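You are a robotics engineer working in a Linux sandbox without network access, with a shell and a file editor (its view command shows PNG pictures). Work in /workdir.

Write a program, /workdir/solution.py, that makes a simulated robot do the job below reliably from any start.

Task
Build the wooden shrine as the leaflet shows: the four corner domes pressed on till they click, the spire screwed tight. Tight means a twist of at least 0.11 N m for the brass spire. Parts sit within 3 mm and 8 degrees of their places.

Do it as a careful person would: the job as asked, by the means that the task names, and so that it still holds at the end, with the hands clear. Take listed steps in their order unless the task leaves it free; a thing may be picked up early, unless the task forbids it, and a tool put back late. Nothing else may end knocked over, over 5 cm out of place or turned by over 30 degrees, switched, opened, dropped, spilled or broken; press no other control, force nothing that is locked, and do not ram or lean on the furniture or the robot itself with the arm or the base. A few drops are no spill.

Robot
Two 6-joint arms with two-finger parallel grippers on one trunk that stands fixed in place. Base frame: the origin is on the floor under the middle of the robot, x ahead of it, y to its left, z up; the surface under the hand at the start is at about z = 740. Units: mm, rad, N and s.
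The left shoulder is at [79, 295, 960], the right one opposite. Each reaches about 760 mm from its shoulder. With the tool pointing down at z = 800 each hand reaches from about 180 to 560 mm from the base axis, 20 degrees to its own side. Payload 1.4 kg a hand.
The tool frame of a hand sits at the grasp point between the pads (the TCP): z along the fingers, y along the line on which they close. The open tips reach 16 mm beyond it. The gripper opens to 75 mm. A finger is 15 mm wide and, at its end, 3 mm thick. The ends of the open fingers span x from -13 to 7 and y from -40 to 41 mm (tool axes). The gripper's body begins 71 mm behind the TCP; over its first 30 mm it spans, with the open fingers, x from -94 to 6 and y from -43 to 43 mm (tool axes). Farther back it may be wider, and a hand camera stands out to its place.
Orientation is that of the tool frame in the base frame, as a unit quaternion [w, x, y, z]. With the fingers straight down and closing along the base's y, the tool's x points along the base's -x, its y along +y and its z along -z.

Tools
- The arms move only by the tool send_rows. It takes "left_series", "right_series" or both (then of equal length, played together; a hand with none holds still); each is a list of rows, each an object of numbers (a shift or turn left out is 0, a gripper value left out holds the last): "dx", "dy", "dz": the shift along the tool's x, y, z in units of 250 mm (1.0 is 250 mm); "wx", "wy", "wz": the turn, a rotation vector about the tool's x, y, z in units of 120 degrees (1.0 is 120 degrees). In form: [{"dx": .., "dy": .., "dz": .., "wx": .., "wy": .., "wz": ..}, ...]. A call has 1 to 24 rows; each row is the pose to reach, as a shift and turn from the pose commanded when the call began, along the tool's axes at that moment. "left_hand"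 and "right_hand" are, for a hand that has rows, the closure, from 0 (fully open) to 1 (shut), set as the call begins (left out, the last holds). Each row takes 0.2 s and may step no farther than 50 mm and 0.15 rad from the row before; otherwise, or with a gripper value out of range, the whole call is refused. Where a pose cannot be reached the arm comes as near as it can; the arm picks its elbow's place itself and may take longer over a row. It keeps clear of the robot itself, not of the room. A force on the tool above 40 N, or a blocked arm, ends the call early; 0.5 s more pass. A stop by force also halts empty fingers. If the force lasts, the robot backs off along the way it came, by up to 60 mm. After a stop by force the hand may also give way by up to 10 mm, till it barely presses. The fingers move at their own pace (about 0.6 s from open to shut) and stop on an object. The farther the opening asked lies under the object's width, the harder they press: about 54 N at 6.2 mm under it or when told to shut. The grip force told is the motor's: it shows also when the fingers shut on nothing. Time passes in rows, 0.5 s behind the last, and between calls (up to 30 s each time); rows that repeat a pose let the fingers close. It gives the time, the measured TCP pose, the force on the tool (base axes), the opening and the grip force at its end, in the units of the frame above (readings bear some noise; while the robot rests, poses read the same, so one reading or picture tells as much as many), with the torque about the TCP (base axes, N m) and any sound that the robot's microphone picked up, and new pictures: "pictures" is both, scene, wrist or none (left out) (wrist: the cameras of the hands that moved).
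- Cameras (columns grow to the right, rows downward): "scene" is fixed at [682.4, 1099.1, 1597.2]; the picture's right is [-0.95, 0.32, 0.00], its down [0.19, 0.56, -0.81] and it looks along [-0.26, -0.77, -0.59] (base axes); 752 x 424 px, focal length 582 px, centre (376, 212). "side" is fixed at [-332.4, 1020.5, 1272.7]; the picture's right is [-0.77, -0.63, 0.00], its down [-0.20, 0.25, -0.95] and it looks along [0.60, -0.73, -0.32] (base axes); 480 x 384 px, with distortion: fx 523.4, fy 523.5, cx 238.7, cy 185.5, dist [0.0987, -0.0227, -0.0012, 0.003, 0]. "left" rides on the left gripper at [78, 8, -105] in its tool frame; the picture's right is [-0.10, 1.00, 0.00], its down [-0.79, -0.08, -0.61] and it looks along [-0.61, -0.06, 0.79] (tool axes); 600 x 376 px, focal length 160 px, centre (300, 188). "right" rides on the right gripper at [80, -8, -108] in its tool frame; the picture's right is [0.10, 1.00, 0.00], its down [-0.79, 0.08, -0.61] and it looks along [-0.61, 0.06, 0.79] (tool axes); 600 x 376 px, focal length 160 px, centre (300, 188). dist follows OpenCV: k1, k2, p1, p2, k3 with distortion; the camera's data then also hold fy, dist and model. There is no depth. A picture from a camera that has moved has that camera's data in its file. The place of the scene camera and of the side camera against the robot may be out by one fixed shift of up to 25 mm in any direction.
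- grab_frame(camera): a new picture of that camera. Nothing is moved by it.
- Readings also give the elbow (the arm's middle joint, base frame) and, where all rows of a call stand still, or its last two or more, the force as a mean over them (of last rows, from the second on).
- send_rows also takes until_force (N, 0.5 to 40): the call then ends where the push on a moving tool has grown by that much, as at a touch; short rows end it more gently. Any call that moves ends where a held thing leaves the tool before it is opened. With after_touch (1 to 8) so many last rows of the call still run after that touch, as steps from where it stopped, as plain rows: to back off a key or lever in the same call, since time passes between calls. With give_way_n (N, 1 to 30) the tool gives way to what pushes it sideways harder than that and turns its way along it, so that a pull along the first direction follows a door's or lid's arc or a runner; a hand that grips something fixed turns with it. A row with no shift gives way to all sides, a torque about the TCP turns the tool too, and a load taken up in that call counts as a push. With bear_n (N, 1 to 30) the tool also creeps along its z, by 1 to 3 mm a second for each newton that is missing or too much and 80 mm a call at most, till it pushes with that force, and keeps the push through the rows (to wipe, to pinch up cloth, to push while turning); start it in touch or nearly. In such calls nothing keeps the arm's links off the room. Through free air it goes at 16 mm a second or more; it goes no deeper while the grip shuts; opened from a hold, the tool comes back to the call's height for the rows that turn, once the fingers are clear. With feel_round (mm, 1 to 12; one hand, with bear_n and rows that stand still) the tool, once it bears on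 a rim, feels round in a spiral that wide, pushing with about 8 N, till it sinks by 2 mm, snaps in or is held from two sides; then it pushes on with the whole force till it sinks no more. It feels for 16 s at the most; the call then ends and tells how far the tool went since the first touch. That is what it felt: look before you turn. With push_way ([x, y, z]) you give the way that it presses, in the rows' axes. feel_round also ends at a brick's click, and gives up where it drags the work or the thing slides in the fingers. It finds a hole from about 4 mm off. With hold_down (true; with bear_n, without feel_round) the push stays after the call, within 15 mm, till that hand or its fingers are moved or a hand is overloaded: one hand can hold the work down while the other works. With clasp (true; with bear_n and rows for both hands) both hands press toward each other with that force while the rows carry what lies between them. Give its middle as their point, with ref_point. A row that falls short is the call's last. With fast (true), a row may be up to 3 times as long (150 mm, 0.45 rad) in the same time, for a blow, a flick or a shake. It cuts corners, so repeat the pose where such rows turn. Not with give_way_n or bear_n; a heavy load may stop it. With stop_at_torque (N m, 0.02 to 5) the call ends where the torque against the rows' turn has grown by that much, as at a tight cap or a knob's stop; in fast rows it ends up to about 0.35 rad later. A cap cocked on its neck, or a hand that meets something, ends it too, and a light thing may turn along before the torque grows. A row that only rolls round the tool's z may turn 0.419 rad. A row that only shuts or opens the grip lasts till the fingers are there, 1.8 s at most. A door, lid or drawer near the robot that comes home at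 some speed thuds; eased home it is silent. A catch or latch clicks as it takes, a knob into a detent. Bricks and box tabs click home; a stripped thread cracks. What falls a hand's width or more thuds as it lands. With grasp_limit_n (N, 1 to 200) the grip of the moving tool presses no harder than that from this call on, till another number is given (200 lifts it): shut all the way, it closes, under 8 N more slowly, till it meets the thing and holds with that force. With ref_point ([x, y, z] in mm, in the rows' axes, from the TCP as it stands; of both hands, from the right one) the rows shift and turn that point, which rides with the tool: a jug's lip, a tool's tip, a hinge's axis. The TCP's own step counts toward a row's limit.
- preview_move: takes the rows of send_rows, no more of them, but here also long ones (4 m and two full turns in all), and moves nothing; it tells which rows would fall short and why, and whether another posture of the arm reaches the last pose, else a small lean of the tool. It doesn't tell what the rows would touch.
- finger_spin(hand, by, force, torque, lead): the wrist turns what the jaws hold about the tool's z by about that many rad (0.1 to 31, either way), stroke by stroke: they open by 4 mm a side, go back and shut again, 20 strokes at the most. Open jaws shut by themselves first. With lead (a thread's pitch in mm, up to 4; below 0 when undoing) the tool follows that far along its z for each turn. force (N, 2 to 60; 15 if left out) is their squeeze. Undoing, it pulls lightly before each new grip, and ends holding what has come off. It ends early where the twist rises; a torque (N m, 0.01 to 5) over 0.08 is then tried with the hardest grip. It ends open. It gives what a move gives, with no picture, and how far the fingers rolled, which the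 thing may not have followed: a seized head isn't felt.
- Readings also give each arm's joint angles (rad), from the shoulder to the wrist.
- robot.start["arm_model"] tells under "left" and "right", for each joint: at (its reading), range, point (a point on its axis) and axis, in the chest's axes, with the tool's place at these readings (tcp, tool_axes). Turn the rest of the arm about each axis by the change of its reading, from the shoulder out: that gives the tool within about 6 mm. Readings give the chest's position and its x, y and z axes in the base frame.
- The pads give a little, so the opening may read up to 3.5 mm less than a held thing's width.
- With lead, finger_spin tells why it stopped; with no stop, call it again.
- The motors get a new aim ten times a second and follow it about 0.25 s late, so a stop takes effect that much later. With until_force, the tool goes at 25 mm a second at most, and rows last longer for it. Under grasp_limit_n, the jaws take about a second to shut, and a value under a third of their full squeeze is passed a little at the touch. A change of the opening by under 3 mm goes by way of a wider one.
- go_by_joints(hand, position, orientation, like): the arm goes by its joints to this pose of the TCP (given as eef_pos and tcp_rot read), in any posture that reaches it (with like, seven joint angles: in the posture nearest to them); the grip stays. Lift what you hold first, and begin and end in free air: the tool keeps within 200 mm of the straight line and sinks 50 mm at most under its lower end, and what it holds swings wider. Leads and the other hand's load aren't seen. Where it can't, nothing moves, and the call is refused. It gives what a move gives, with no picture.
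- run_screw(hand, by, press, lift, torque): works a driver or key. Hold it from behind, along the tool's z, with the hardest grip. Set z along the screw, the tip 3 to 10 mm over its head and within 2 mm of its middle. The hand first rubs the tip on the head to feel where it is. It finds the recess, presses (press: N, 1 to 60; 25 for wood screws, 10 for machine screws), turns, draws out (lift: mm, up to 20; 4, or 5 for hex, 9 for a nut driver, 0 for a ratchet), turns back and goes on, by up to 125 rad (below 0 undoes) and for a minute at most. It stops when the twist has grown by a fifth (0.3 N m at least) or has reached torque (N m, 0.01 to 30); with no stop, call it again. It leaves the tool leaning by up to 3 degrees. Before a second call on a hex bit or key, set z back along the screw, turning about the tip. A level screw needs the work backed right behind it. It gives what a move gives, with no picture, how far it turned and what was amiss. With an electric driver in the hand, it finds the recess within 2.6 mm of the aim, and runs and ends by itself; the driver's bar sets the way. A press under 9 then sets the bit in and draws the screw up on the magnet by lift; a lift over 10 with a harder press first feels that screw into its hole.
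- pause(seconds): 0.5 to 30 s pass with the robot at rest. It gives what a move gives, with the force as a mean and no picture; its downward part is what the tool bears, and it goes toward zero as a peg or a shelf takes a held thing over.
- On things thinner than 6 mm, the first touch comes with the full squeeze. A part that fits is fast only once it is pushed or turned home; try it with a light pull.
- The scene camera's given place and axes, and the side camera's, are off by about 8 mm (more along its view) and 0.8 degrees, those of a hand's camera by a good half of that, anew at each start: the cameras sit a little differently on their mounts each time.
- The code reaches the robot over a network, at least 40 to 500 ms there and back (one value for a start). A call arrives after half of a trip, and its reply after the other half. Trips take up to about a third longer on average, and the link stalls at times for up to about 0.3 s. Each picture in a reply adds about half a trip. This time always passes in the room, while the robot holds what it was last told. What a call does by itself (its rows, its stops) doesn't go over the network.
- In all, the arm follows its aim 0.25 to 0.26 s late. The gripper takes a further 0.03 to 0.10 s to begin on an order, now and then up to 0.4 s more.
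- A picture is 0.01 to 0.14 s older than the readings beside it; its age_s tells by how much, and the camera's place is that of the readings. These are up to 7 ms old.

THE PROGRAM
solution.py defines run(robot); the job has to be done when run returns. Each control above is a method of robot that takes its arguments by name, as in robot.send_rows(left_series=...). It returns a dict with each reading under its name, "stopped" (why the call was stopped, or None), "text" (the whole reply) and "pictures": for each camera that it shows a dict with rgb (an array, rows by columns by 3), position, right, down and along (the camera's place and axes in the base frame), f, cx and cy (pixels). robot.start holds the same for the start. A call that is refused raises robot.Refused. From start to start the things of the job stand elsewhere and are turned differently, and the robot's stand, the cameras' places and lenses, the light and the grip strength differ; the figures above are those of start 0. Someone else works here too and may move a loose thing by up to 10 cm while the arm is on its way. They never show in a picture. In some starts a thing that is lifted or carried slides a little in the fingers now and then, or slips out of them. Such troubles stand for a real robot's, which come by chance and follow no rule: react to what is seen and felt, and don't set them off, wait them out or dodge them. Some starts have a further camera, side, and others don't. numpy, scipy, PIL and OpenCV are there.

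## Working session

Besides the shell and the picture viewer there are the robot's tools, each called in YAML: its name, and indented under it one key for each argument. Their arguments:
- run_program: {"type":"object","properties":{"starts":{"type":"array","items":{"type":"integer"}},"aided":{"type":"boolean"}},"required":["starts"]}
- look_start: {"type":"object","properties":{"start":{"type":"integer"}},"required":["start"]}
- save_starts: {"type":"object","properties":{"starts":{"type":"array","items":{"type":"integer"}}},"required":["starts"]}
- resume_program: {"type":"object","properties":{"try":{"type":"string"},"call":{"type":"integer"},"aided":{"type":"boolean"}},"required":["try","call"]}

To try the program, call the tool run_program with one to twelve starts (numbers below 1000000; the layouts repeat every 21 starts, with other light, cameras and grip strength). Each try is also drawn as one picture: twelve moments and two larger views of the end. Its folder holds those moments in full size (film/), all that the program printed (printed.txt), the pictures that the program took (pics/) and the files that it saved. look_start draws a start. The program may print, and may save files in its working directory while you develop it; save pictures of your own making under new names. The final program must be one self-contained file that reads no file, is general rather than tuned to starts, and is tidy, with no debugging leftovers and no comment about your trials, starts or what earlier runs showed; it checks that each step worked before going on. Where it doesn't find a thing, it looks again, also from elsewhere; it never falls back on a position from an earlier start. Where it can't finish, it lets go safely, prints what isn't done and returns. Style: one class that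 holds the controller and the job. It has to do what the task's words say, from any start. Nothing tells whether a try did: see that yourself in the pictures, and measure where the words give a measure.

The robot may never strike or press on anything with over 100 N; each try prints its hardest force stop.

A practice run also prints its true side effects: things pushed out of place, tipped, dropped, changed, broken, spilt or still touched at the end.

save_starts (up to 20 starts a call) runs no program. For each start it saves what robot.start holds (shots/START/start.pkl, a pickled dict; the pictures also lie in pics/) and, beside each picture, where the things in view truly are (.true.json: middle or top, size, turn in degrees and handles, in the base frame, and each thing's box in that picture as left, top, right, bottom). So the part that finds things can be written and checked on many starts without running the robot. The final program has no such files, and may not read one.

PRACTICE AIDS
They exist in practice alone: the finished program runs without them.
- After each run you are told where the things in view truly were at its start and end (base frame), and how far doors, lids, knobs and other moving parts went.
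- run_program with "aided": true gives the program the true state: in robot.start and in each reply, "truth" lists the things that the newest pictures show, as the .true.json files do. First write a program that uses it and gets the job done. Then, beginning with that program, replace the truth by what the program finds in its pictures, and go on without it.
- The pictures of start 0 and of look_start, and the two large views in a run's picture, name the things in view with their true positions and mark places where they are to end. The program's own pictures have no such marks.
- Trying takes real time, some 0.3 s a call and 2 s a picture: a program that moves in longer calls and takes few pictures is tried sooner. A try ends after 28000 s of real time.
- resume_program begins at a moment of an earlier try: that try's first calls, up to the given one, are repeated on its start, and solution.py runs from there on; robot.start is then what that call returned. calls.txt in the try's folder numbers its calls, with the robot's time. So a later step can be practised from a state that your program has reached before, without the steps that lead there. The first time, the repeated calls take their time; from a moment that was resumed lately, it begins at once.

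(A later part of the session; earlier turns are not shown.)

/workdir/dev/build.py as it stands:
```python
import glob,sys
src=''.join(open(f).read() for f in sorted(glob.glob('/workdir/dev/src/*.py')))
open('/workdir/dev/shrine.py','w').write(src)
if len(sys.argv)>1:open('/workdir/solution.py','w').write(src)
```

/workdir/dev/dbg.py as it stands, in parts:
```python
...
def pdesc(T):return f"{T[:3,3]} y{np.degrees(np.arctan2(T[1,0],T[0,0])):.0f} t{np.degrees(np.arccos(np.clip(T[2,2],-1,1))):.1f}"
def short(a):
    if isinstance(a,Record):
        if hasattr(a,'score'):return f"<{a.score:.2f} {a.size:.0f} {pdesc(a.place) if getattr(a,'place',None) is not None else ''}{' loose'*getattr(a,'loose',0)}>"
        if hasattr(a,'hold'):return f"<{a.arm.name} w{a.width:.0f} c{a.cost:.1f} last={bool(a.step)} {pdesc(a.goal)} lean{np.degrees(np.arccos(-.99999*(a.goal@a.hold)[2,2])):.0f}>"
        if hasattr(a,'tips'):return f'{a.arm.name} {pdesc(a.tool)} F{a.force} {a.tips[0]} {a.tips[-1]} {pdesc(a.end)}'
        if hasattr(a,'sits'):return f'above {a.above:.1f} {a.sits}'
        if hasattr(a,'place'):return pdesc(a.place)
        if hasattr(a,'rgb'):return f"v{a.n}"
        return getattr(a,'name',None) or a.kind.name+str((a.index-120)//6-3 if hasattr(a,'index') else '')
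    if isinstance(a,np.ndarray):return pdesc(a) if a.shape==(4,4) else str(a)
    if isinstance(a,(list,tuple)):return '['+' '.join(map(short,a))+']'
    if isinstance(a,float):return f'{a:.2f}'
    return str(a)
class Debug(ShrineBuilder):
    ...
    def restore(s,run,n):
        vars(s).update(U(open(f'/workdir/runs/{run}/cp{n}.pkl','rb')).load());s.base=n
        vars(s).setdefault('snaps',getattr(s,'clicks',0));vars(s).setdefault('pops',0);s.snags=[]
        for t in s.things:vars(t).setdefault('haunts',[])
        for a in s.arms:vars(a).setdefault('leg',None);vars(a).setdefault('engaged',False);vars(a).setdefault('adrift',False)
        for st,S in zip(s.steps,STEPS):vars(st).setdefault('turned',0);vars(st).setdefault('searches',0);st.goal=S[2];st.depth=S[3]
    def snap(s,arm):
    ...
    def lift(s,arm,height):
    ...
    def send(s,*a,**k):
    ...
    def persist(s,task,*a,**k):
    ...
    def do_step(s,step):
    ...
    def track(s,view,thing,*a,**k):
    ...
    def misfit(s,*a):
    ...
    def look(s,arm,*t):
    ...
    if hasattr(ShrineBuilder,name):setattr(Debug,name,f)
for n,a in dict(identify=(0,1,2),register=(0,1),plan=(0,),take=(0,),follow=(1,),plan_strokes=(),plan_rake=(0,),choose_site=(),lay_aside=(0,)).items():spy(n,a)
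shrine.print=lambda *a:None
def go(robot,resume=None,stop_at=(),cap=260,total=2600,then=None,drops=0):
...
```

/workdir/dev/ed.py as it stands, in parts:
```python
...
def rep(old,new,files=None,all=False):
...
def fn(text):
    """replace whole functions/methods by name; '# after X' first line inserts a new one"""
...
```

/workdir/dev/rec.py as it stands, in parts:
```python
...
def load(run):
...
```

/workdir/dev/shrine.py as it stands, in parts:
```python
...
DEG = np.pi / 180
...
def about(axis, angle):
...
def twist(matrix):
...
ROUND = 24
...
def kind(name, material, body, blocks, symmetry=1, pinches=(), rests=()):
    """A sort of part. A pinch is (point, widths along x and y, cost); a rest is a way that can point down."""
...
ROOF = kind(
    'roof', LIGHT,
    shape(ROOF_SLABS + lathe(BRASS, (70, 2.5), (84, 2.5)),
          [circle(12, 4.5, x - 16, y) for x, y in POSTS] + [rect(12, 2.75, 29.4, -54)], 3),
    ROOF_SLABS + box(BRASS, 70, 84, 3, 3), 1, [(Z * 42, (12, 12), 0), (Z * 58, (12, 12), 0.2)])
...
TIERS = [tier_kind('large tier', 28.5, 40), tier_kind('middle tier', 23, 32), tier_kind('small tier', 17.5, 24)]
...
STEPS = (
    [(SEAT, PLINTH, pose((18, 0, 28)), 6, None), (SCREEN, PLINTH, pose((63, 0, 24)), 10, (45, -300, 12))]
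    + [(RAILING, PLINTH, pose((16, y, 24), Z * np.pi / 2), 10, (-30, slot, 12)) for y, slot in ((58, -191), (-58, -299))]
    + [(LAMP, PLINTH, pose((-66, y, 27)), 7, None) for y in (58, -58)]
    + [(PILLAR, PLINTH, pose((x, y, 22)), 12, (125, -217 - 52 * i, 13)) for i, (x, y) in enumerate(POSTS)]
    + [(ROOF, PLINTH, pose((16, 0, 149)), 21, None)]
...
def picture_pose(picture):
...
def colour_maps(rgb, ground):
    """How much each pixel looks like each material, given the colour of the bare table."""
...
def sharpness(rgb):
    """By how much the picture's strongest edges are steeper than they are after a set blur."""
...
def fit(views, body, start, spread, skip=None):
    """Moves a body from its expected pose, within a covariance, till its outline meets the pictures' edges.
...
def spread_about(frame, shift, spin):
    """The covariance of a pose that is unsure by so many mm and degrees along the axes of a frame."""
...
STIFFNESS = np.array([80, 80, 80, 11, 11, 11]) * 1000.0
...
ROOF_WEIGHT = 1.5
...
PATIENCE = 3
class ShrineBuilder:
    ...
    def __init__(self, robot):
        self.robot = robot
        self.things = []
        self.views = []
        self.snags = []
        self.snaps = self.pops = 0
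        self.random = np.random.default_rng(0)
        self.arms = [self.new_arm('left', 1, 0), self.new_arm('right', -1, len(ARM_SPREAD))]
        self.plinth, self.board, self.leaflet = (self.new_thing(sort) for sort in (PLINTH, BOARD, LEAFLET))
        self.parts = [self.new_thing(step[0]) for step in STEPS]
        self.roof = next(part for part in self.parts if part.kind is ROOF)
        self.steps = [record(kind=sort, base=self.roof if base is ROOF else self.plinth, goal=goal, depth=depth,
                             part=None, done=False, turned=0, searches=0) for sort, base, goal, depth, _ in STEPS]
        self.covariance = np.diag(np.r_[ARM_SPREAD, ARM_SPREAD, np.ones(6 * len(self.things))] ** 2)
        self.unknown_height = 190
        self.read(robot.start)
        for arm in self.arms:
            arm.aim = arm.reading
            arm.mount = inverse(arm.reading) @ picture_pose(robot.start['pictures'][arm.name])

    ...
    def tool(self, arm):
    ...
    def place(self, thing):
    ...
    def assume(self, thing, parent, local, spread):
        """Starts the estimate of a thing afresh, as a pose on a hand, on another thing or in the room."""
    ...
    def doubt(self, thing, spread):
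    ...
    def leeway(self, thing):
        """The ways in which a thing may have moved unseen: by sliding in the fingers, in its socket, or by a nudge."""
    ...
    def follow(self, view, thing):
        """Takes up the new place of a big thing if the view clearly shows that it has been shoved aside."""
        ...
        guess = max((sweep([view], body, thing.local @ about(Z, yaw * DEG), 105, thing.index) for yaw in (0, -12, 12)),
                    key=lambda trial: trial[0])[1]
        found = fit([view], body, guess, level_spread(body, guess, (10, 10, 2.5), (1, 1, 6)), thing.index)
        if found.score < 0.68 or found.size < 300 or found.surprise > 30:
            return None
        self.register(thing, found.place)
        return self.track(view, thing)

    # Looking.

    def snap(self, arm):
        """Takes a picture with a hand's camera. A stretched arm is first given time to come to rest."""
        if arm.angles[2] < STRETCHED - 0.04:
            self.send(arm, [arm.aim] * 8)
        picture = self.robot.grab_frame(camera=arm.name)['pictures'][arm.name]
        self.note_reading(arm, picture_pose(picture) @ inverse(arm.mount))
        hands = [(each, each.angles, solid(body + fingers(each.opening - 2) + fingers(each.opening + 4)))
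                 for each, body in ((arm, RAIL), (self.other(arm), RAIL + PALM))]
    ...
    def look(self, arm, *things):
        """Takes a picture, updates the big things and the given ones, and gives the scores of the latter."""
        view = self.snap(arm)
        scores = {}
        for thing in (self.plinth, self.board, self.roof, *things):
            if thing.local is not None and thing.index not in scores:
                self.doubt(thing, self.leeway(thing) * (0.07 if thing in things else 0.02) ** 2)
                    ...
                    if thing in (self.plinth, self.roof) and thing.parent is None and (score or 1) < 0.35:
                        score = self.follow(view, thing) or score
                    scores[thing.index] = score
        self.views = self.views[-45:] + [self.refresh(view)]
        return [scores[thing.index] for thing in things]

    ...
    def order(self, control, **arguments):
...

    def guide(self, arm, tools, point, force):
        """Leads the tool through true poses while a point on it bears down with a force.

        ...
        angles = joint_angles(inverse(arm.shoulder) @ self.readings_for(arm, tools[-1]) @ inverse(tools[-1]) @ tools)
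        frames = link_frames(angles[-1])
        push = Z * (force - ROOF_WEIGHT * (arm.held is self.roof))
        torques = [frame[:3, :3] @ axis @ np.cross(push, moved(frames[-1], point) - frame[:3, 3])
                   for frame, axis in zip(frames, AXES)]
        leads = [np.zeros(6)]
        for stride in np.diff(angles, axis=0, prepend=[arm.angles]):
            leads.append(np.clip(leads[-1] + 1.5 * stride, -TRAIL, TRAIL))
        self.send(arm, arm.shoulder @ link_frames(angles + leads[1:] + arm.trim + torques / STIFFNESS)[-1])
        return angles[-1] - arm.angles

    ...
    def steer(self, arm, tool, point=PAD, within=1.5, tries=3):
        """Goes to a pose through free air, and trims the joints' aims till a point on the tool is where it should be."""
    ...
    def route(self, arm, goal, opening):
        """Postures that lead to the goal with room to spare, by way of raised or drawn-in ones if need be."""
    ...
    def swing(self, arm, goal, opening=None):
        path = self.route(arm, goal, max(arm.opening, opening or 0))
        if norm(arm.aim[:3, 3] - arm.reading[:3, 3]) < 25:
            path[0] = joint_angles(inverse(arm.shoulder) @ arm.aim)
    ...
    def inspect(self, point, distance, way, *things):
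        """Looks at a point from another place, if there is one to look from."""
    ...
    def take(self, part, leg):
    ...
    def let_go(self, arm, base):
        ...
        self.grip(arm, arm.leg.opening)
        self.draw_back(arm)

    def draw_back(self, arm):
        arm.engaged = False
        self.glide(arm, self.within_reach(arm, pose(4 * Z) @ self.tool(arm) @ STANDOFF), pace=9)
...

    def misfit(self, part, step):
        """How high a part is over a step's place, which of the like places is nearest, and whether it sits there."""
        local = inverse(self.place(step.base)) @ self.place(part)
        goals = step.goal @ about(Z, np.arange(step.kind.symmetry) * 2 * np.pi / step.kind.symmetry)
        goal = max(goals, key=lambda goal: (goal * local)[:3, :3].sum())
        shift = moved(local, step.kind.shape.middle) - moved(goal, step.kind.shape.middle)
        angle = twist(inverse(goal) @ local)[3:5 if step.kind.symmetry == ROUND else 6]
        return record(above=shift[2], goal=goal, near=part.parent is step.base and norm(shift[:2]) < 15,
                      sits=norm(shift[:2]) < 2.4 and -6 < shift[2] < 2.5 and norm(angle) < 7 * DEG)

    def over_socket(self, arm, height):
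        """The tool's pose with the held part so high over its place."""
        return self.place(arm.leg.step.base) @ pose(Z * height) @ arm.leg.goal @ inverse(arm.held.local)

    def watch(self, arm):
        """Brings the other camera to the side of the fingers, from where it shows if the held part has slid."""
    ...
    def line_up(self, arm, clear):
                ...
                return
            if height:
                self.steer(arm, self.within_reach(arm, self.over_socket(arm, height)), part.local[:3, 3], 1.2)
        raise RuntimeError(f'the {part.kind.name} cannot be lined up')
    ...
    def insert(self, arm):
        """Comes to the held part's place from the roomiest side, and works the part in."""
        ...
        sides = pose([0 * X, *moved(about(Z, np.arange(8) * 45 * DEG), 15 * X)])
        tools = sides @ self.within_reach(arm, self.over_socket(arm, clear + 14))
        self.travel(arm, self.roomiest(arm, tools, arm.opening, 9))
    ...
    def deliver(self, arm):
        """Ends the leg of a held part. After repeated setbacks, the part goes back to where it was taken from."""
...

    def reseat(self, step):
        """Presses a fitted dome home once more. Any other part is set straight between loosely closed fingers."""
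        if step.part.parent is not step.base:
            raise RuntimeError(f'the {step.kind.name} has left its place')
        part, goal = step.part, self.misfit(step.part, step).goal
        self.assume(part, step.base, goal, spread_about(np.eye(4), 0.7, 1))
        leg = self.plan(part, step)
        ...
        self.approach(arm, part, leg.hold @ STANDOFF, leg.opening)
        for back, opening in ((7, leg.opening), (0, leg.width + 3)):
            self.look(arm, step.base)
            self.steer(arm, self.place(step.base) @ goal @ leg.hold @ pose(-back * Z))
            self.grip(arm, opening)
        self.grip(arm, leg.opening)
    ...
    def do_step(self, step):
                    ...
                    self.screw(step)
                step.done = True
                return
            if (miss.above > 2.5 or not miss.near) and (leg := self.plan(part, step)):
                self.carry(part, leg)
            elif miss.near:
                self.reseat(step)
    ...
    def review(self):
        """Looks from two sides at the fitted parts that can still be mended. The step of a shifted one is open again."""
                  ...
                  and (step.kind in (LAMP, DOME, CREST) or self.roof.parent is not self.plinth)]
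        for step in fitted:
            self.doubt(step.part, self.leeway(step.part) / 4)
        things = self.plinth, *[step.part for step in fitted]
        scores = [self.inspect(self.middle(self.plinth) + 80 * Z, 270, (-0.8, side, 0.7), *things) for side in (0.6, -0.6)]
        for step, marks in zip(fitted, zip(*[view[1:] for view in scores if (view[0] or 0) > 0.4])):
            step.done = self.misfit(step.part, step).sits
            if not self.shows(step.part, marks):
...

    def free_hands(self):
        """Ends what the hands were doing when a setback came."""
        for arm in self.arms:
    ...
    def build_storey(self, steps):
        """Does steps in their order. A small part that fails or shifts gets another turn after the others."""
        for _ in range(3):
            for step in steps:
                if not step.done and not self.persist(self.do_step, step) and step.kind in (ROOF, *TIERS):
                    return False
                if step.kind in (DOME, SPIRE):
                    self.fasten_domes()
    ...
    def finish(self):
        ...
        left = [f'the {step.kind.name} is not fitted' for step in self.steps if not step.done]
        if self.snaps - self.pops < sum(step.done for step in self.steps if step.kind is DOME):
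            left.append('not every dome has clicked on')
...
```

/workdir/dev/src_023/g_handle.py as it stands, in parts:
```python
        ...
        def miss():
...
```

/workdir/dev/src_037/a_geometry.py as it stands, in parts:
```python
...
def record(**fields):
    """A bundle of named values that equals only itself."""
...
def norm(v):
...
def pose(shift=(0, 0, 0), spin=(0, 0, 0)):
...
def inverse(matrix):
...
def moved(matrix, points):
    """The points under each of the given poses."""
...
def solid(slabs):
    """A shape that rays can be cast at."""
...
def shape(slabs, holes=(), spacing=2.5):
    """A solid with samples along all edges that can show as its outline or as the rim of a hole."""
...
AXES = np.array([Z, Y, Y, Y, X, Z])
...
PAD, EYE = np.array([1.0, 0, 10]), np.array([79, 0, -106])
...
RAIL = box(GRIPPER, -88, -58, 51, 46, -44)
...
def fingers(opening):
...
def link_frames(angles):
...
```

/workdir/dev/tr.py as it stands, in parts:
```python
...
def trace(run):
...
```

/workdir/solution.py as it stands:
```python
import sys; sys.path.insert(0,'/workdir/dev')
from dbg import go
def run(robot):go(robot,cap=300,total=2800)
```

```bash
cd /workdir/dev; cat ed.py; cat > e1.py <<'E'
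from ed import *
rep("part=None, done=False, turned=0, searches=0) for sort, base, goal, depth, _ in STEPS]",
    "part=None, done=False, turned=0, searches=0, leans=[])\n                      for sort, base, goal, depth, _ in STEPS]")
rep("""                        score = self.follow(view, thing) or score
""","""                        score = self.follow(view, thing) or score
                    elif thing is arm.held and thing.kind.symmetry < ROUND and (score or 1) < 0.5:
                        score = self.follow_slide(view, thing) or score
""")
rep('''    # Looking.
''','''    def follow_slide(self, view, part):
        """Takes up the new place of a held part if the view clearly shows that it has slid far down in the fingers."""
        spread = self.leeway(part) + spread_about(np.eye(4), 0.5, 0.3)
        found = max((fit([view], part.kind.shape, pose(-Z * drop) @ self.place(part), spread, part.index)
                     for drop in (8, 14, 20, 26)), key=lambda each: each.score)
        if found.score < 0.68 or found.size < 150:
            return None
        self.assume(part, view.arm, inverse(self.tool(view.arm)) @ found.place, spread)
        return self.track(view, part)

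    # Looking.
''')
rep('''    def guide(self, arm, tools, point, force):
''','''    def give(self, arm, angles, point=PAD, force=0):
        """By how much the joints give under the load in the hand while a point on the tool bears down with a force."""
        frames = link_frames(angles)
        push = Z * (force - ROOF_WEIGHT * (arm.held is self.roof))
        return [frame[:3, :3] @ axis @ np.cross(push, moved(frames[-1], point) - frame[:3, 3])
                for frame, axis in zip(frames, AXES)] / STIFFNESS

    def guide(self, arm, tools, point, force):
''')
rep('''        frames = link_frames(angles[-1])
        push = Z * (force - ROOF_WEIGHT * (arm.held is self.roof))
        torques = [frame[:3, :3] @ axis @ np.cross(push, moved(frames[-1], point) - frame[:3, 3])
                   for frame, axis in zip(frames, AXES)]
        leads =''','''        leads =''')
rep('''        self.send(arm, arm.shoulder @ link_frames(angles + leads[1:] + arm.trim + torques / STIFFNESS)[-1])
''','''        aims = angles + leads[1:] + arm.trim + self.give(arm, angles[-1], point, force)
        self.send(arm, arm.shoulder @ link_frames(aims)[-1])
''')
rep('''        path = self.route(arm, goal, max(arm.opening, opening or 0))
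''','''        path = [angles + self.give(arm, angles) for angles in self.route(arm, goal, max(arm.opening, opening or 0))]
''')
rep("self.over_socket(arm, clear + 14))","self.over_socket(arm, clear + (24 if part is self.roof else 14)))")
rep('''            if height:
                self.steer(arm, self.within_reach''','''            if miss[2] < -6:
                self.lift(arm, 3 - miss[2])
            if height:
                self.steer(arm, self.within_reach''')
rep('''        """How high a part is over a step's place, which of the like places is nearest, and whether it sits there."""
''','''        """How far a part is off a step's place, which of the like places is nearest, and whether it sits there.

        A part that has been set straight time and again is judged by its foot, and may lean in its socket.
        """
''')
rep('''        shift = moved(local, step.kind.shape.middle) - moved(goal, step.kind.shape.middle)
''','''        point = step.kind.shape.middle * (len(step.leans) <= PATIENCE)
        shift = moved(local, point) - moved(goal, point)
''')
rep('''        return record(above=shift[2], goal=goal, near=part.parent is step.base and norm(shift[:2]) < 15,
''','''        return record(above=shift[2], aside=shift * [1, 1, 0], goal=goal,
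                      near=part.parent is step.base and norm(shift[:2]) < 15,
''')
rep('''        part, goal = step.part, self.misfit(step.part, step).goal
''','''        miss = self.misfit(step.part, step)
        part, goal = step.part, miss.goal
        step.leans.append(miss.aside / max(norm(miss.aside), 1))
''')
rep('''        for back, opening in ((7, leg.opening), (0, leg.width + 3)):
            self.look(arm, step.base)
            self.steer(arm, self.place(step.base) @ goal @ leg.hold @ pose(-back * Z))
''','''        for back, opening in ((7, leg.opening), (0, leg.width + 1.5)):
            self.look(arm, step.base)
            self.steer(arm, self.place(step.base) @ pose(-sum(step.leans)) @ goal @ leg.hold @ pose(-back * Z))
''')
rep('''        self.draw_back(arm)
        self.assume(part, step.base, goal, spread_about(np.eye(4), 0.7, 1))
''','''        self.draw_back(arm)
        self.assume(part, step.base, goal, spread_about(np.eye(4), 0.7, 1))
        self.behold([part])
''')
rep('''    def reseat(self, step):
''','''    def behold(self, parts):
        """Looks at fitted parts from two sides, and gives the scores of each."""
        for part in parts:
            self.doubt(part, self.leeway(part) / 4)
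        middle = self.middle(self.plinth) + 80 * Z
        views = [self.inspect(middle, 270, (-0.8, side, 0.7), self.plinth, *parts) for side in (0.6, -0.6)]
        return zip(*[scores[1:] for scores in views if (scores[0] or 0) > 0.4])

    def reseat(self, step):
''')
rep('''        for step in fitted:
            self.doubt(step.part, self.leeway(step.part) / 4)
        things = self.plinth, *[step.part for step in fitted]
        scores = [self.inspect(self.middle(self.plinth) + 80 * Z, 270, (-0.8, side, 0.7), *things) for side in (0.6, -0.6)]
        for step, marks in zip(fitted, zip(*[view[1:] for view in scores if (view[0] or 0) > 0.4])):
''','''        for step, marks in zip(fitted, self.behold([step.part for step in fitted])):
''')
rep('''                step.done = True
                return
''','''                step.done = True
                return
            if part is self.roof and part.failures and part.parent is None:
                self.mend(self.steps[:self.steps.index(step)])
''')
rep('''    def free_hands(self):
''','''    def mend(self, steps):
        """Does those of some steps again whose parts have been knocked out of place."""
        self.review()
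        for step in steps:
            if not step.done:
                self.do_step(step)

    def free_hands(self):
''')
rep('''        """Does steps in their order. A small part that fails or shifts gets another turn after the others."""
        for _ in range(3):
            for step in steps:
                if not step.done and not self.persist(self.do_step, step) and step.kind in (ROOF, *TIERS):
                    return False
''','''        """Does steps in their order. A part that fails or shifts gets another turn after those that do not rest on it."""
        for attempts in (8, 5, 3):
            for step in steps:
                if not step.done and not self.persist(self.do_step, step, attempts=attempts) and step.kind in (ROOF, *TIERS):
                    break
''')
E
python3 e1.py; sed -i "s/vars(st).setdefault('searches',0);/vars(st).setdefault('searches',0);vars(st).setdefault('leans',[]);/; s/follow=(1,),/follow=(1,),follow_slide=(1,),/; s/return f'above {a.above:.1f} {a.sits}'/return f'above {a.above:.1f} {a.aside[:2]} {a.sits}'/" dbg.py; python3 build.py; sed -n 1,40p src/a_geometry.py
cat > t109.py <<'E'
from dbg import *
import json
def mk(n):
    j=json.load(open(f'/workdir/runs/037_start109/pics/{n}_left.json'));rgb=cv2.imread(f'/workdir/runs/037_start109/pics/{n}_left.png')[...,::-1].copy()
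    return j,rgb
j,rgb=mk(461);g=np.median(rgb[5:40,150:400].reshape(-1,3),0);g=g/g[1]
mount=picture_pose(dict(position=[78,8,-105],right=[-.1,1,0],down=[-.79,-.08,-.61],along=[-.61,-.06,.79]))
for n in (467,471,476):
    j,rgb=mk(n);cam=picture_pose(j);tool=cam@inverse(mount)
    v=record(rgb=rgb,focal=j['f'],centre=np.array([j['cx'],j['cy']])-.5,camera=cam,bodies={0:(solid(RAIL+fingers(8)+fingers(14)),tool)},maps=colour_maps(rgb,g),sharpness=sharpness(rgb))
    if n==467:
        H=[h for h in ROOF.holds if abs(moved(h,PAD)[2]-42)<1];h=max(H,key=lambda h:np.trace((tool@inverse(h))[:3,:3]))
    P0=tool@inverse(h);print(n,pdesc(P0))
    sp=spread_about(h@pose(PAD),(4,.4,4),(.7,6,.7))+spread_about(np.eye(4),1.5,.8)
    for d in (0,8,14,20,26):
        f=fit([v],ROOF.shape,pose(-Z*d)@P0,sp);print(d,short(f),round(f.surprise))
E
python3 t109.py
```

```text
import glob
def rep(old,new,files=None,all=False):
    hits=[p for p in (files or sorted(glob.glob('/workdir/dev/src/*.py'))) if old in open(p).read()]
    n=sum(open(p).read().count(old) for p in hits)
    if n!=1 and not(all and n):print('!! MATCHES',n,repr(old[:80]));return
    for p in hits:s=open(p).read();open(p,'w').write(s.replace(old,new))
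def fn(text):
    """replace whole functions/methods by name; '# after X' first line inserts a new one"""
    import re
    for blk in re.split(r'\n@@\n',text.strip('\n')):
        after=None
        if blk.startswith('# after '):after,blk=blk.split('\n',1);after=after[8:]
        delete=blk.startswith('# delete ')
        name=blk[9:].strip() if delete else after or re.search(r'def (\w+)',blk).group(1)
        for p in sorted(glob.glob('/workdir/dev/src/*.py')):
            L=open(p).read().split('\n')
            I=[i for i,l in enumerate(L) if re.match(rf'(    )?def {name}\(',l)]
            if I:
                i=I[0];ind=len(L[i])-len(L[i].lstrip());j=i+1
                while j<len(L) and(not L[j].strip() or len(L[j])-len(L[j].lstrip())>ind):j+=1
                while not L[j-1].strip():j-=1
                if L[i-1].strip()=='@staticmethod':i-=1
                gap=['']*(1 if ind else 2)
                if delete:L[i-len(gap):j]=[]
                elif after:L[j:j]=gap+blk.split('\n')
                else:L[i:j]=blk.split('\n')
                open(p,'w').write('\n'.join(L));break
        else:print('!! NO FUNCTION',name)
"""Builds the wooden shrine with two soft arms and their hand cameras.

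The outlines of the known parts are fitted to each picture. One Kalman filter keeps the poses of
the parts together with the errors of the arms, so every look also calibrates the robot. A planner
picks the hand, the grasp and any stops on the way for each part, and every step is checked.
Units are mm, rad and N. A part's origin is the middle of its foot, and its x points to the back.
"""
from contextlib import suppress
from itertools import combinations, product
from types import SimpleNamespace

import cv2
import numpy as np
from scipy.sparse.csgraph import dijkstra
from scipy.spatial.transform import Rotation

X, Y, Z = np.eye(3)
DEG = np.pi / 180


def record(**fields):
    """A bundle of named values that equals only itself."""
    return SimpleNamespace(identity=object(), **fields)


# Rigid motions. Most of these also work on stacks.

def norm(v):
    return np.linalg.norm(v, axis=-1)


def unit(v):
    return v / np.maximum(norm(v), 1e-9)[..., None]


def ramp(value, zero, one):
    return np.clip((value - zero) / (one - zero), 0, 1)


def pose(shift=(0, 0, 0), spin=(0, 0, 0)):
467 [522.8 197.9 770.6] y-3 t1.6
0 <0.21 807 [512.  200.3 767.7] y-4 t14.7> 11
8 <0.42 824 [535.3 200.  744. ] y-3 t3.1> 33
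14 <0.84 870 [524.6 200.9 745. ] y-3 t2.5> 11
20 <0.84 870 [524.6 200.9 745. ] y-3 t2.5> 5
26 <0.84 870 [524.6 200.9 745. ] y-3 t2.5> 4
471 [506.1 -29.8 936.6] y-17 t3.1
0 <0.12 794 [510.5 -28.4 936.4] y-16 t3.0> 4
8 <0.27 849 [502.2 -23.9 916.9] y-14 t10.4> 21
14 <0.83 868 [503.8 -22.1 912.2] y-17 t9.5> 28
20 <0.83 868 [503.8 -22.1 912.2] y-17 t9.5> 24
26 <0.83 868 [503.8 -22.1 912.2] y-17 t9.5> 24
476 [512.  -37.3 933.6] y-17 t1.1
0 <0.12 819 [523.9 -37.7 927.4] y-17 t2.7> 13
8 <0.30 849 [504.9 -29.1 913.1] y-12 t13.7> 44
14 <0.83 876 [506.1 -28.1 910. ] y-18 t11.1> 37
20 <0.83 876 [506.1 -28.1 910. ] y-18 t11.1> 33
26 <0.83 876 [506.1 -28.1 910. ] y-18 t11.1> 34
```

```bash
cd /workdir/dev; cat > e2.py <<'E'
from ed import *
fn('''
    def carry(self, part, leg):
        """Does one leg. A loose part that slides far as it is lifted is set down again, to be gripped anew."""
        part.failures += 0.5
        self.take(part, leg)
        self.lift(leg.arm, 24)
        if leg.source[0] is None and norm(moved(part.local @ leg.hold, PAD) - PAD) > 12:
            leg.tries = PATIENCE
        self.deliver(leg.arm)
        part.failures -= 0.5
''')
E
python3 e2.py; python3 build.py; for r in 031 032 034; do python3 st.py $r 2>&1 | cut -c1-150; done; cat src/f_plan.py | sed -n 1,125p
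```

```text
64 162(1):6 163(1):2 167(1):0
65 163(1):9 175(1):4 229(3):6 296(6):9 415(1):5 419(1):9 436(1):4 526(12):6 599(15):9
66 171(1):7 172(1):1
68 174(1):5 186(1):1
69 140(1):9 141(1):1
71 125(1):8 126(1):0 142(1):2 275(6):0 302(7):3 376(1):1 390(1):3 392(1):0 394(1):4
73
75 163(1):9 164(1):1 174(1):3 175(1):0
78 197(1):5 198(1):1 211(1):3 212(1):0
81 219(1):8 220(1):1 233(1):5 249(1):0
82 156(1):3 157(1):0
83 147(1):3 148(1):0 152(1):2 315(7):5 402(1):3 404(1):1
100 129(1):7 130(1):1 392(reviewcpu):4 407(1):0
101 140(1):9 141(1):0
104 163(1):2 173(1):0
84 151(1):4 152(1):1
88 168(1):2 169(1):0 188(1):5 189(1):0
91 208(1):3 210(1):1 480(6):5 602(1):1 603(1):5 667(1):1
93 143(1):5 144(1):1
94 183(1):3 184(1):0 188(1):5 205(1):0 206(1):2 401(6):6 553(1):1
95 157(1):2 158(1):0
97 133(1):8 134(1):1 344(7):5 426(1):0
98 199(1):7 200(1):2 205(1):0 216(1):5 232(1):0 492(6):2 570(9):4 608(1):0
99
102 155(1):9 156(1):1
63 144(1):3 147(1):1 149(1):3 157(1):1
73
74 195(3):5 459(1):0 460(1):2 615(13):0
78 367(1):3 368(1):0 642(7):3 780(1):0
83
85 131(1):8 132(1):1
87 169(1):3 174(1):1
89 194(1):2 198(1):0 213(1):5 229(1):0 490(7):4
90 133(1):7 134(1):1
92 126(1):9 127(1):1 137(1):3 138(1):0
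96 170(1):9 171(1):0 180(1):3 181(1):1 324(6):3 367(8):5 472(1):0 673(reseat12):2 742(13):0

    # Planning.

    def reach_costs(self, sort, places, rises):
        """How awkward each hold is for each arm with the part at each place; infinite where it is out of reach."""
        tools = places[:, None] @ sort.holds
        leans = np.arctan2(-tools[..., 2, 0], -tools[..., 2, 2])
        place, hold = np.nonzero((tools[..., 2, 2] < 0.1) & (moved(tools, (102, 0, -98))[..., 2] > TABLE))
        tools, costs = tools[place, hold], np.full((len(places), 2, len(sort.holds)), np.inf)
        stations = tools, pose(np.outer(np.broadcast_to(rises, len(places)), Z))[place] @ tools
        for number, arm in enumerate(self.arms if len(tools) else ()):
            room = np.min([joint_room(self.angles_for(arm, station)) for station in stations], 0)
            cost = sort.costs[hold] + 0.8 * (leans[place, hold] - 15 * DEG) ** 2 + (0.25 / room) ** 2
            cost += sum(3 * ramp(norm(moved(tools, EYE) - snag), 120, 30) for snag in self.snags)
            costs[place, number, hold] = np.where(room > 0.06, cost, np.inf)
        return costs

    def add_crowding(self, costs, part, place, rise, *absent):
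        """Adds to the costs at one place how near each hold brings the arm to other things."""
        blocks = self.obstacles(part, *absent)
        for row, arm in zip(costs, self.arms):
            hold = np.nonzero(np.isfinite(row))[0]
            for lift, back in ((1.5, 0), (7, 0), (4, 25), (4, 50), (rise, 0)):
                if len(hold):
                    tools = pose(Z * lift) @ place @ part.kind.holds[hold] @ pose(-Z * back)
                    posture = arm, self.angles_for(arm, tools), part.kind.widths[hold] + JAW_ROOM
                    body = self.arm_blocks(*posture)
                    gap = np.min([gaps(body[:, :6], blocks, 25) / 2, gaps(body[:, 6:10], blocks, 12.5), body_room(*posture) / 2], 0)
                    row[hold] += np.where(gap > 0.8, (3 / gap) ** 2, np.inf)
                    hold = hold[gap > 0.8]

    def hold_costs(self, part, place, rise, *absent):
        costs = self.reach_costs(part.kind, place[None], rise)[0]
        self.add_crowding(costs, part, place, rise, *absent)
        return costs

    def free_places(self, part, shunned):
        """Random poses in which the part could be set down flat, well clear of other things and of a shunned spot."""
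        sort = part.kind
        spots = self.random.uniform([235, -1, 0], [520, 1, 0], (6000, 3))
        spots[:, 1] = spots[:, 1] * 120 + spots[:, 1] ** 3 * 360
        spots[:, 2] = self.floor(spots)
        rests = np.array(sort.rests)[self.random.integers(-1, len(sort.rests[:3]), len(spots)).clip(int(sort is PILLAR))]
        places = pose(spots, np.outer(self.random.uniform(-np.pi, np.pi, len(spots)), Z)) @ rests
        body = moved(places, sort.blocks)
        beyond = self.beyond_board(body)
        good = ((beyond.max((1, 2)) < -6) | (beyond.min((1, 2)) > 8)) & self.on_table(body, 12).all((1, 2))
        if shunned is not None:
            good &= norm(body - shunned).min((1, 2)) > 180
        blocks = self.obstacles(part)
        blocks = blocks[blocks[..., 2].max(1) > TABLE + BOARD_HEIGHT + 4]
        return places[good][gaps(body[good], blocks, 16) > 15][:200]

    def plan(self, part, step, shunned=None):
        """The first leg of the best way to a step's place. With a spot to shun, it ends on the table away from that."""
        sort, base = part.kind, self.place(step.base)
        places = np.array([self.place(part), base @ step.goal])
        if sort is not PLINTH and not (sort in PLATES and part.parent):
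            places = np.concatenate([places, self.free_places(part, shunned)])
        rises = np.r_[20, step.depth + 6, np.full(len(places) - 2, 20)]
        for count in (2, len(places)):
            costs, checked = self.reach_costs(sort, places[:count], rises[:count]), set()
            costs += self.random.uniform(0, part.failures, costs.shape[1:])
            costs[1] += (7 if sort.symmetry == ROUND else 3) * ramp((places[1] @ sort.holds)[:, 2, 2], -0.55, 0)
            costs[2:] += (4 if sort in TIERS else 1.7) * (1 - places[2:count, 2:3, 2:3]) ** 2
            best = by_family(sort, costs).reshape(count, -1)
            legs = np.array([(row + best).min(1) + LEG_COST for row in best])
            while True:
                if shunned is not None:
                    legs[0, 1] = legs[1, 0] = np.inf
                totals, before = dijkstra(legs, indices=1, return_predecessors=True)
                way = [0]
                while before[way[-1]] >= 0:
                    way.append(before[way[-1]])
                if checked >= set(way):
                    break
                for stop in set(way) - checked:
                    self.add_crowding(costs[stop], part, places[stop], rises[stop])
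                    best[stop] = by_family(sort, costs[stop]).ravel()
                    legs[stop] = legs[:, stop] = (best[stop] + best).min(1) + LEG_COST
                    checked.add(stop)
            if totals[0] < (2 * LEG_COST + 3 if count < len(places) else np.inf):
                number, family = divmod((best[0] + best[way[1]]).argmin(), best.shape[1] // 2)
                take, give = (np.where(sort.families == family, costs[stop, number], np.inf).argmin() for stop in way[:2])
                goal = places[way[1]] @ sort.holds[give] @ inverse(sort.holds[take])
                return record(arm=self.arms[number], hold=sort.holds[take], width=sort.widths[take], cost=totals[0],
                              opening=sort.widths[take] + JAW_ROOM * (2 if sort is SCREEN else 1),
                              step=step if way[1] == 1 else None, goal=inverse(base) @ goal if way[1] == 1 else goal)
        return None

    def slides(self, part):
        """How a fingertip can shift a lying part: pushed at a side or round by one end, or pulled by the hole in its top."""
        block = moved(self.place(part), part.kind.blocks[0])
        middle, halves = block.mean(0), (block[[1, 3, 4]] - block[0]) / 2
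        short, long, up = sorted(halves, key=lambda half: (abs(unit(half)[2]) > 0.7, norm(half)))
        top, low = middle + up * np.sign(up[2]), middle - up * np.sign(up[2]) + 6 * Z
        for way in moved(about(Z, np.arange(ROUND) * 15 * DEG), 10 * X) if part.kind in TIERS else ():
            yield top - 0.25 * way - 2 * Z, pose(np.outer(np.arange(23), way)), 3
        for side in short, -short, long, -long:
            yield low + side + 5 * unit(side), pose(np.outer(np.arange(-1, 7), -10 * unit(side * [1, 1, 0]))), 0
        for side, end in product((short, -short), (long, -long)):
            pivot, spin = middle - 0.6 * end, Z * np.sign(np.cross(side, end)[2]) * 8 / norm(end)
            tip = low + side + 5 * unit(side) + 0.7 * end
            yield tip, pose(pivot, np.outer(np.arange(-1, 2 / norm(spin)), spin)) @ pose(-pivot), 0

    def strokes(self, part):
        """The slides of a part, of each length for which they stay clear. Heights count tenfold, so low steps stop it too."""
        sort, start, tall = part.kind, self.place(part), np.array([1, 1, 10])
        blocks, lifted = self.obstacles(part) * tall, pose(Z * (13 if self.on_edge(sort, start) else 5))
        least = min(gaps(moved(lifted @ start, sort.blocks)[None] * tall, blocks, 4)[0] - 0.5, 3)
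        flat = pose(-Z * self.floor(self.middle(part))) @ self.resting(sort, start)
        for tip, motions, force in self.slides(part):
            body, tips = moved(lifted @ motions @ start, sort.blocks), moved(motions, tip)
            tips[:, 2] = np.maximum(tips[:, 2], self.floor(tips) + 5)
            ends = pose(np.outer(self.floor(body.mean((1, 2))), Z)) @ motions @ flat
            room = gaps(body * tall, blocks, 30)
            free = (room > least - 6 * (not force)) & self.on_table(body, 12).all((1, 2))
            for i in range(2, np.r_[free[1:], False].argmin() + 1):
                yield record(tips=tips[:i + 1], end=ends[i], force=force, room=room[i])

    def rake_posture(self, part, stroke):
        """Adds to a stroke the arm, and the pose of its shut hand, that can best lead a fingertip along it."""
        yaws, leans, rolls = np.array(list(product(range(-180, 180, 10), range(0, 80, 5), range(-90, 91, 15)))).T * DEG
        turns = about(Z, yaws) @ about(Y, -leans) @ DOWN @ about(Z, rolls)
        points = FINGERTIPS[moved(turns, FINGERTIPS)[..., 2].argmin(1)]
```

```bash
cd /workdir/dev; timeout 400 python3 -u fk.py 032_start88 2>&1 | tail -8 | cut -c1-200
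```

```text
032_start88 39s clock 716 R1 pil:25+ pil:27+ pil:14 pil:12 lar:13+  is tight after 0.11 turns, at a twist of 0.33 N m. e is built.
```

```bash
cd /workdir/dev; cat > e3.py <<'E'
from ed import *
fn('''
    def misfit(self, part, step):
        """How far a part is off the nearest of a step's like places, and whether it sits there.

        A part that has been set straight time and again is left to lean in its socket.
        """
        local = inverse(self.place(step.base)) @ self.place(part)
        goals = step.goal @ about(Z, np.arange(step.kind.symmetry) * 2 * np.pi / step.kind.symmetry)
        goal = max(goals, key=lambda goal: (goal * local)[:3, :3].sum())
        shift = moved(local, step.kind.shape.middle) - moved(goal, step.kind.shape.middle)
        angle = twist(inverse(goal) @ local)[3:5 if step.kind.symmetry == ROUND else 6]
        near, straight = part.parent is step.base and norm(shift[:2]) < 15, norm(shift[:2]) < 2.4 and norm(angle) < 7 * DEG
        return record(above=shift[2], aside=shift * [1, 1, 0], goal=goal, near=near, straight=straight,
                      sits=-6 < shift[2] < 2.5 and (straight or near and len(step.leans) > PATIENCE))
''')
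rep('''        if self.snaps - self.pops < sum(''','''        left += [f'the {step.kind.name} leans in its socket' for step in self.steps
                 if step.done and len(step.leans) > PATIENCE and not self.misfit(step.part, step).straight]
        if self.snaps - self.pops < sum(''')
E
python3 e3.py; python3 build.py; ls ../runs | grep -E 'start(2|23|44|65|86|107)$'; grep -E 'choose_site|register plinth|surveyed' ../runs/031_start65/out.txt | cut -c1-200; ls ../shots/2 ../runs/037_start107/film
```

```text
017_start2
023_start2
025_start2
028_start44
031_start65
037_start107
32 register plinth-3 [ 377.7 -120.7  746.9] y5 t3.0 -> None
101 choose_site -> [ 378.8 -120.4  744.9] y5 t3.4
101 == surveyed cpu 82 clock 254.00
101 choose_site -> [ 378.8 -120.4  744.9] y5 t3.4
101 == surveyed cpu 83 clock 254.00
../runs/037_start107/film:
00_0s.png
01_27s.png
02_54s.png
03_85s.png
04_129s.png
05_190s.png
06_240s.png
07_312s.png
08_393s.png
09_488s.png
10_605s.png
11_735s.png

../shots/2:
pics
start.pkl
```

View /workdir/runs/037_start107/film.png

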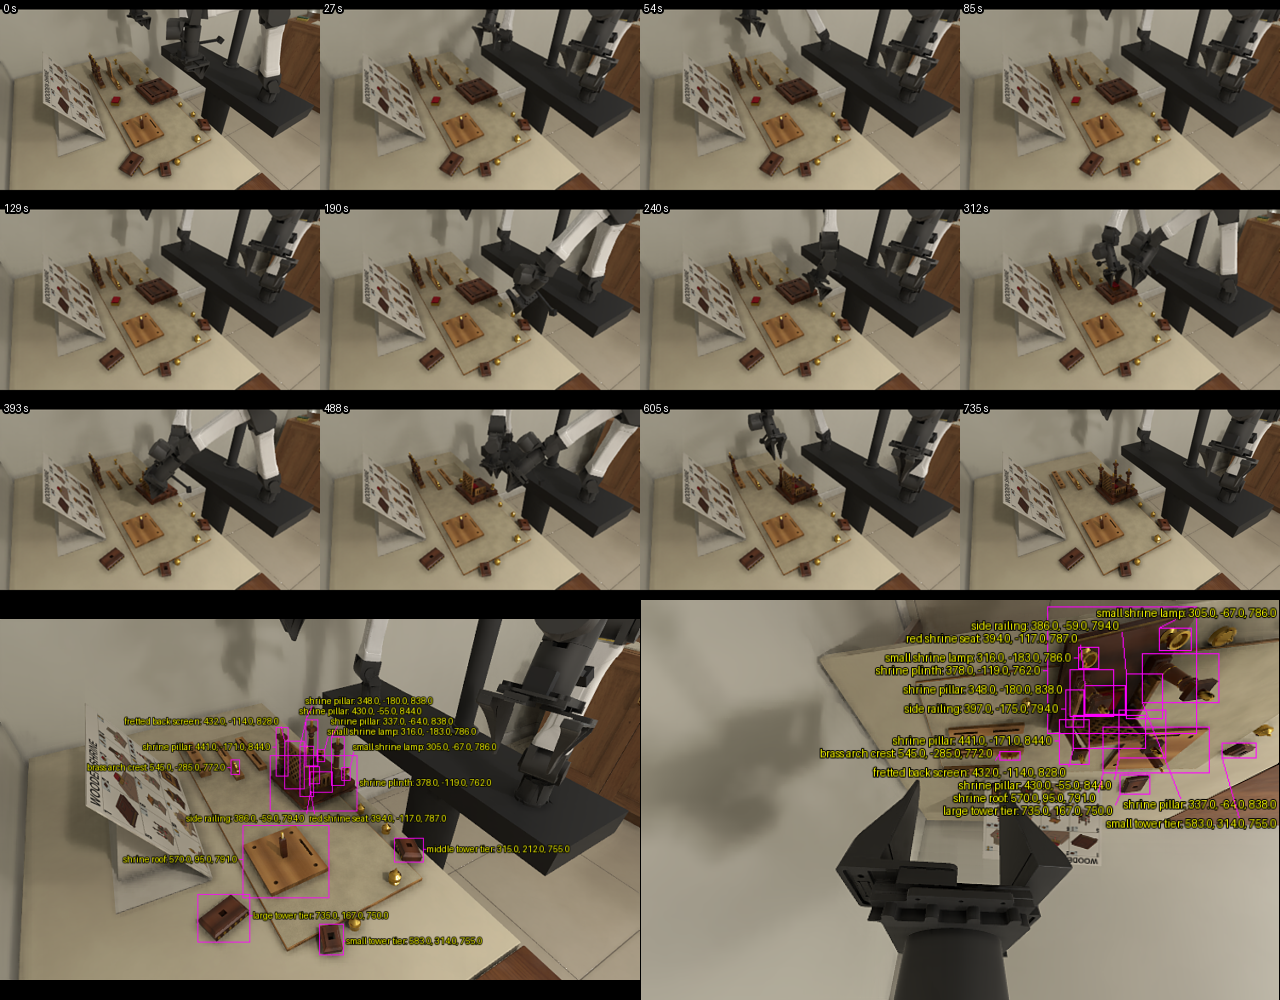

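```bash
cd /workdir; cat > solution.py <<'E'
import sys; sys.path.insert(0,'/workdir/dev')
from dbg import go
def run(robot):go(robot,cap=380,total=3000,stop_at=(11,))
E
```

```text
(no output)
```

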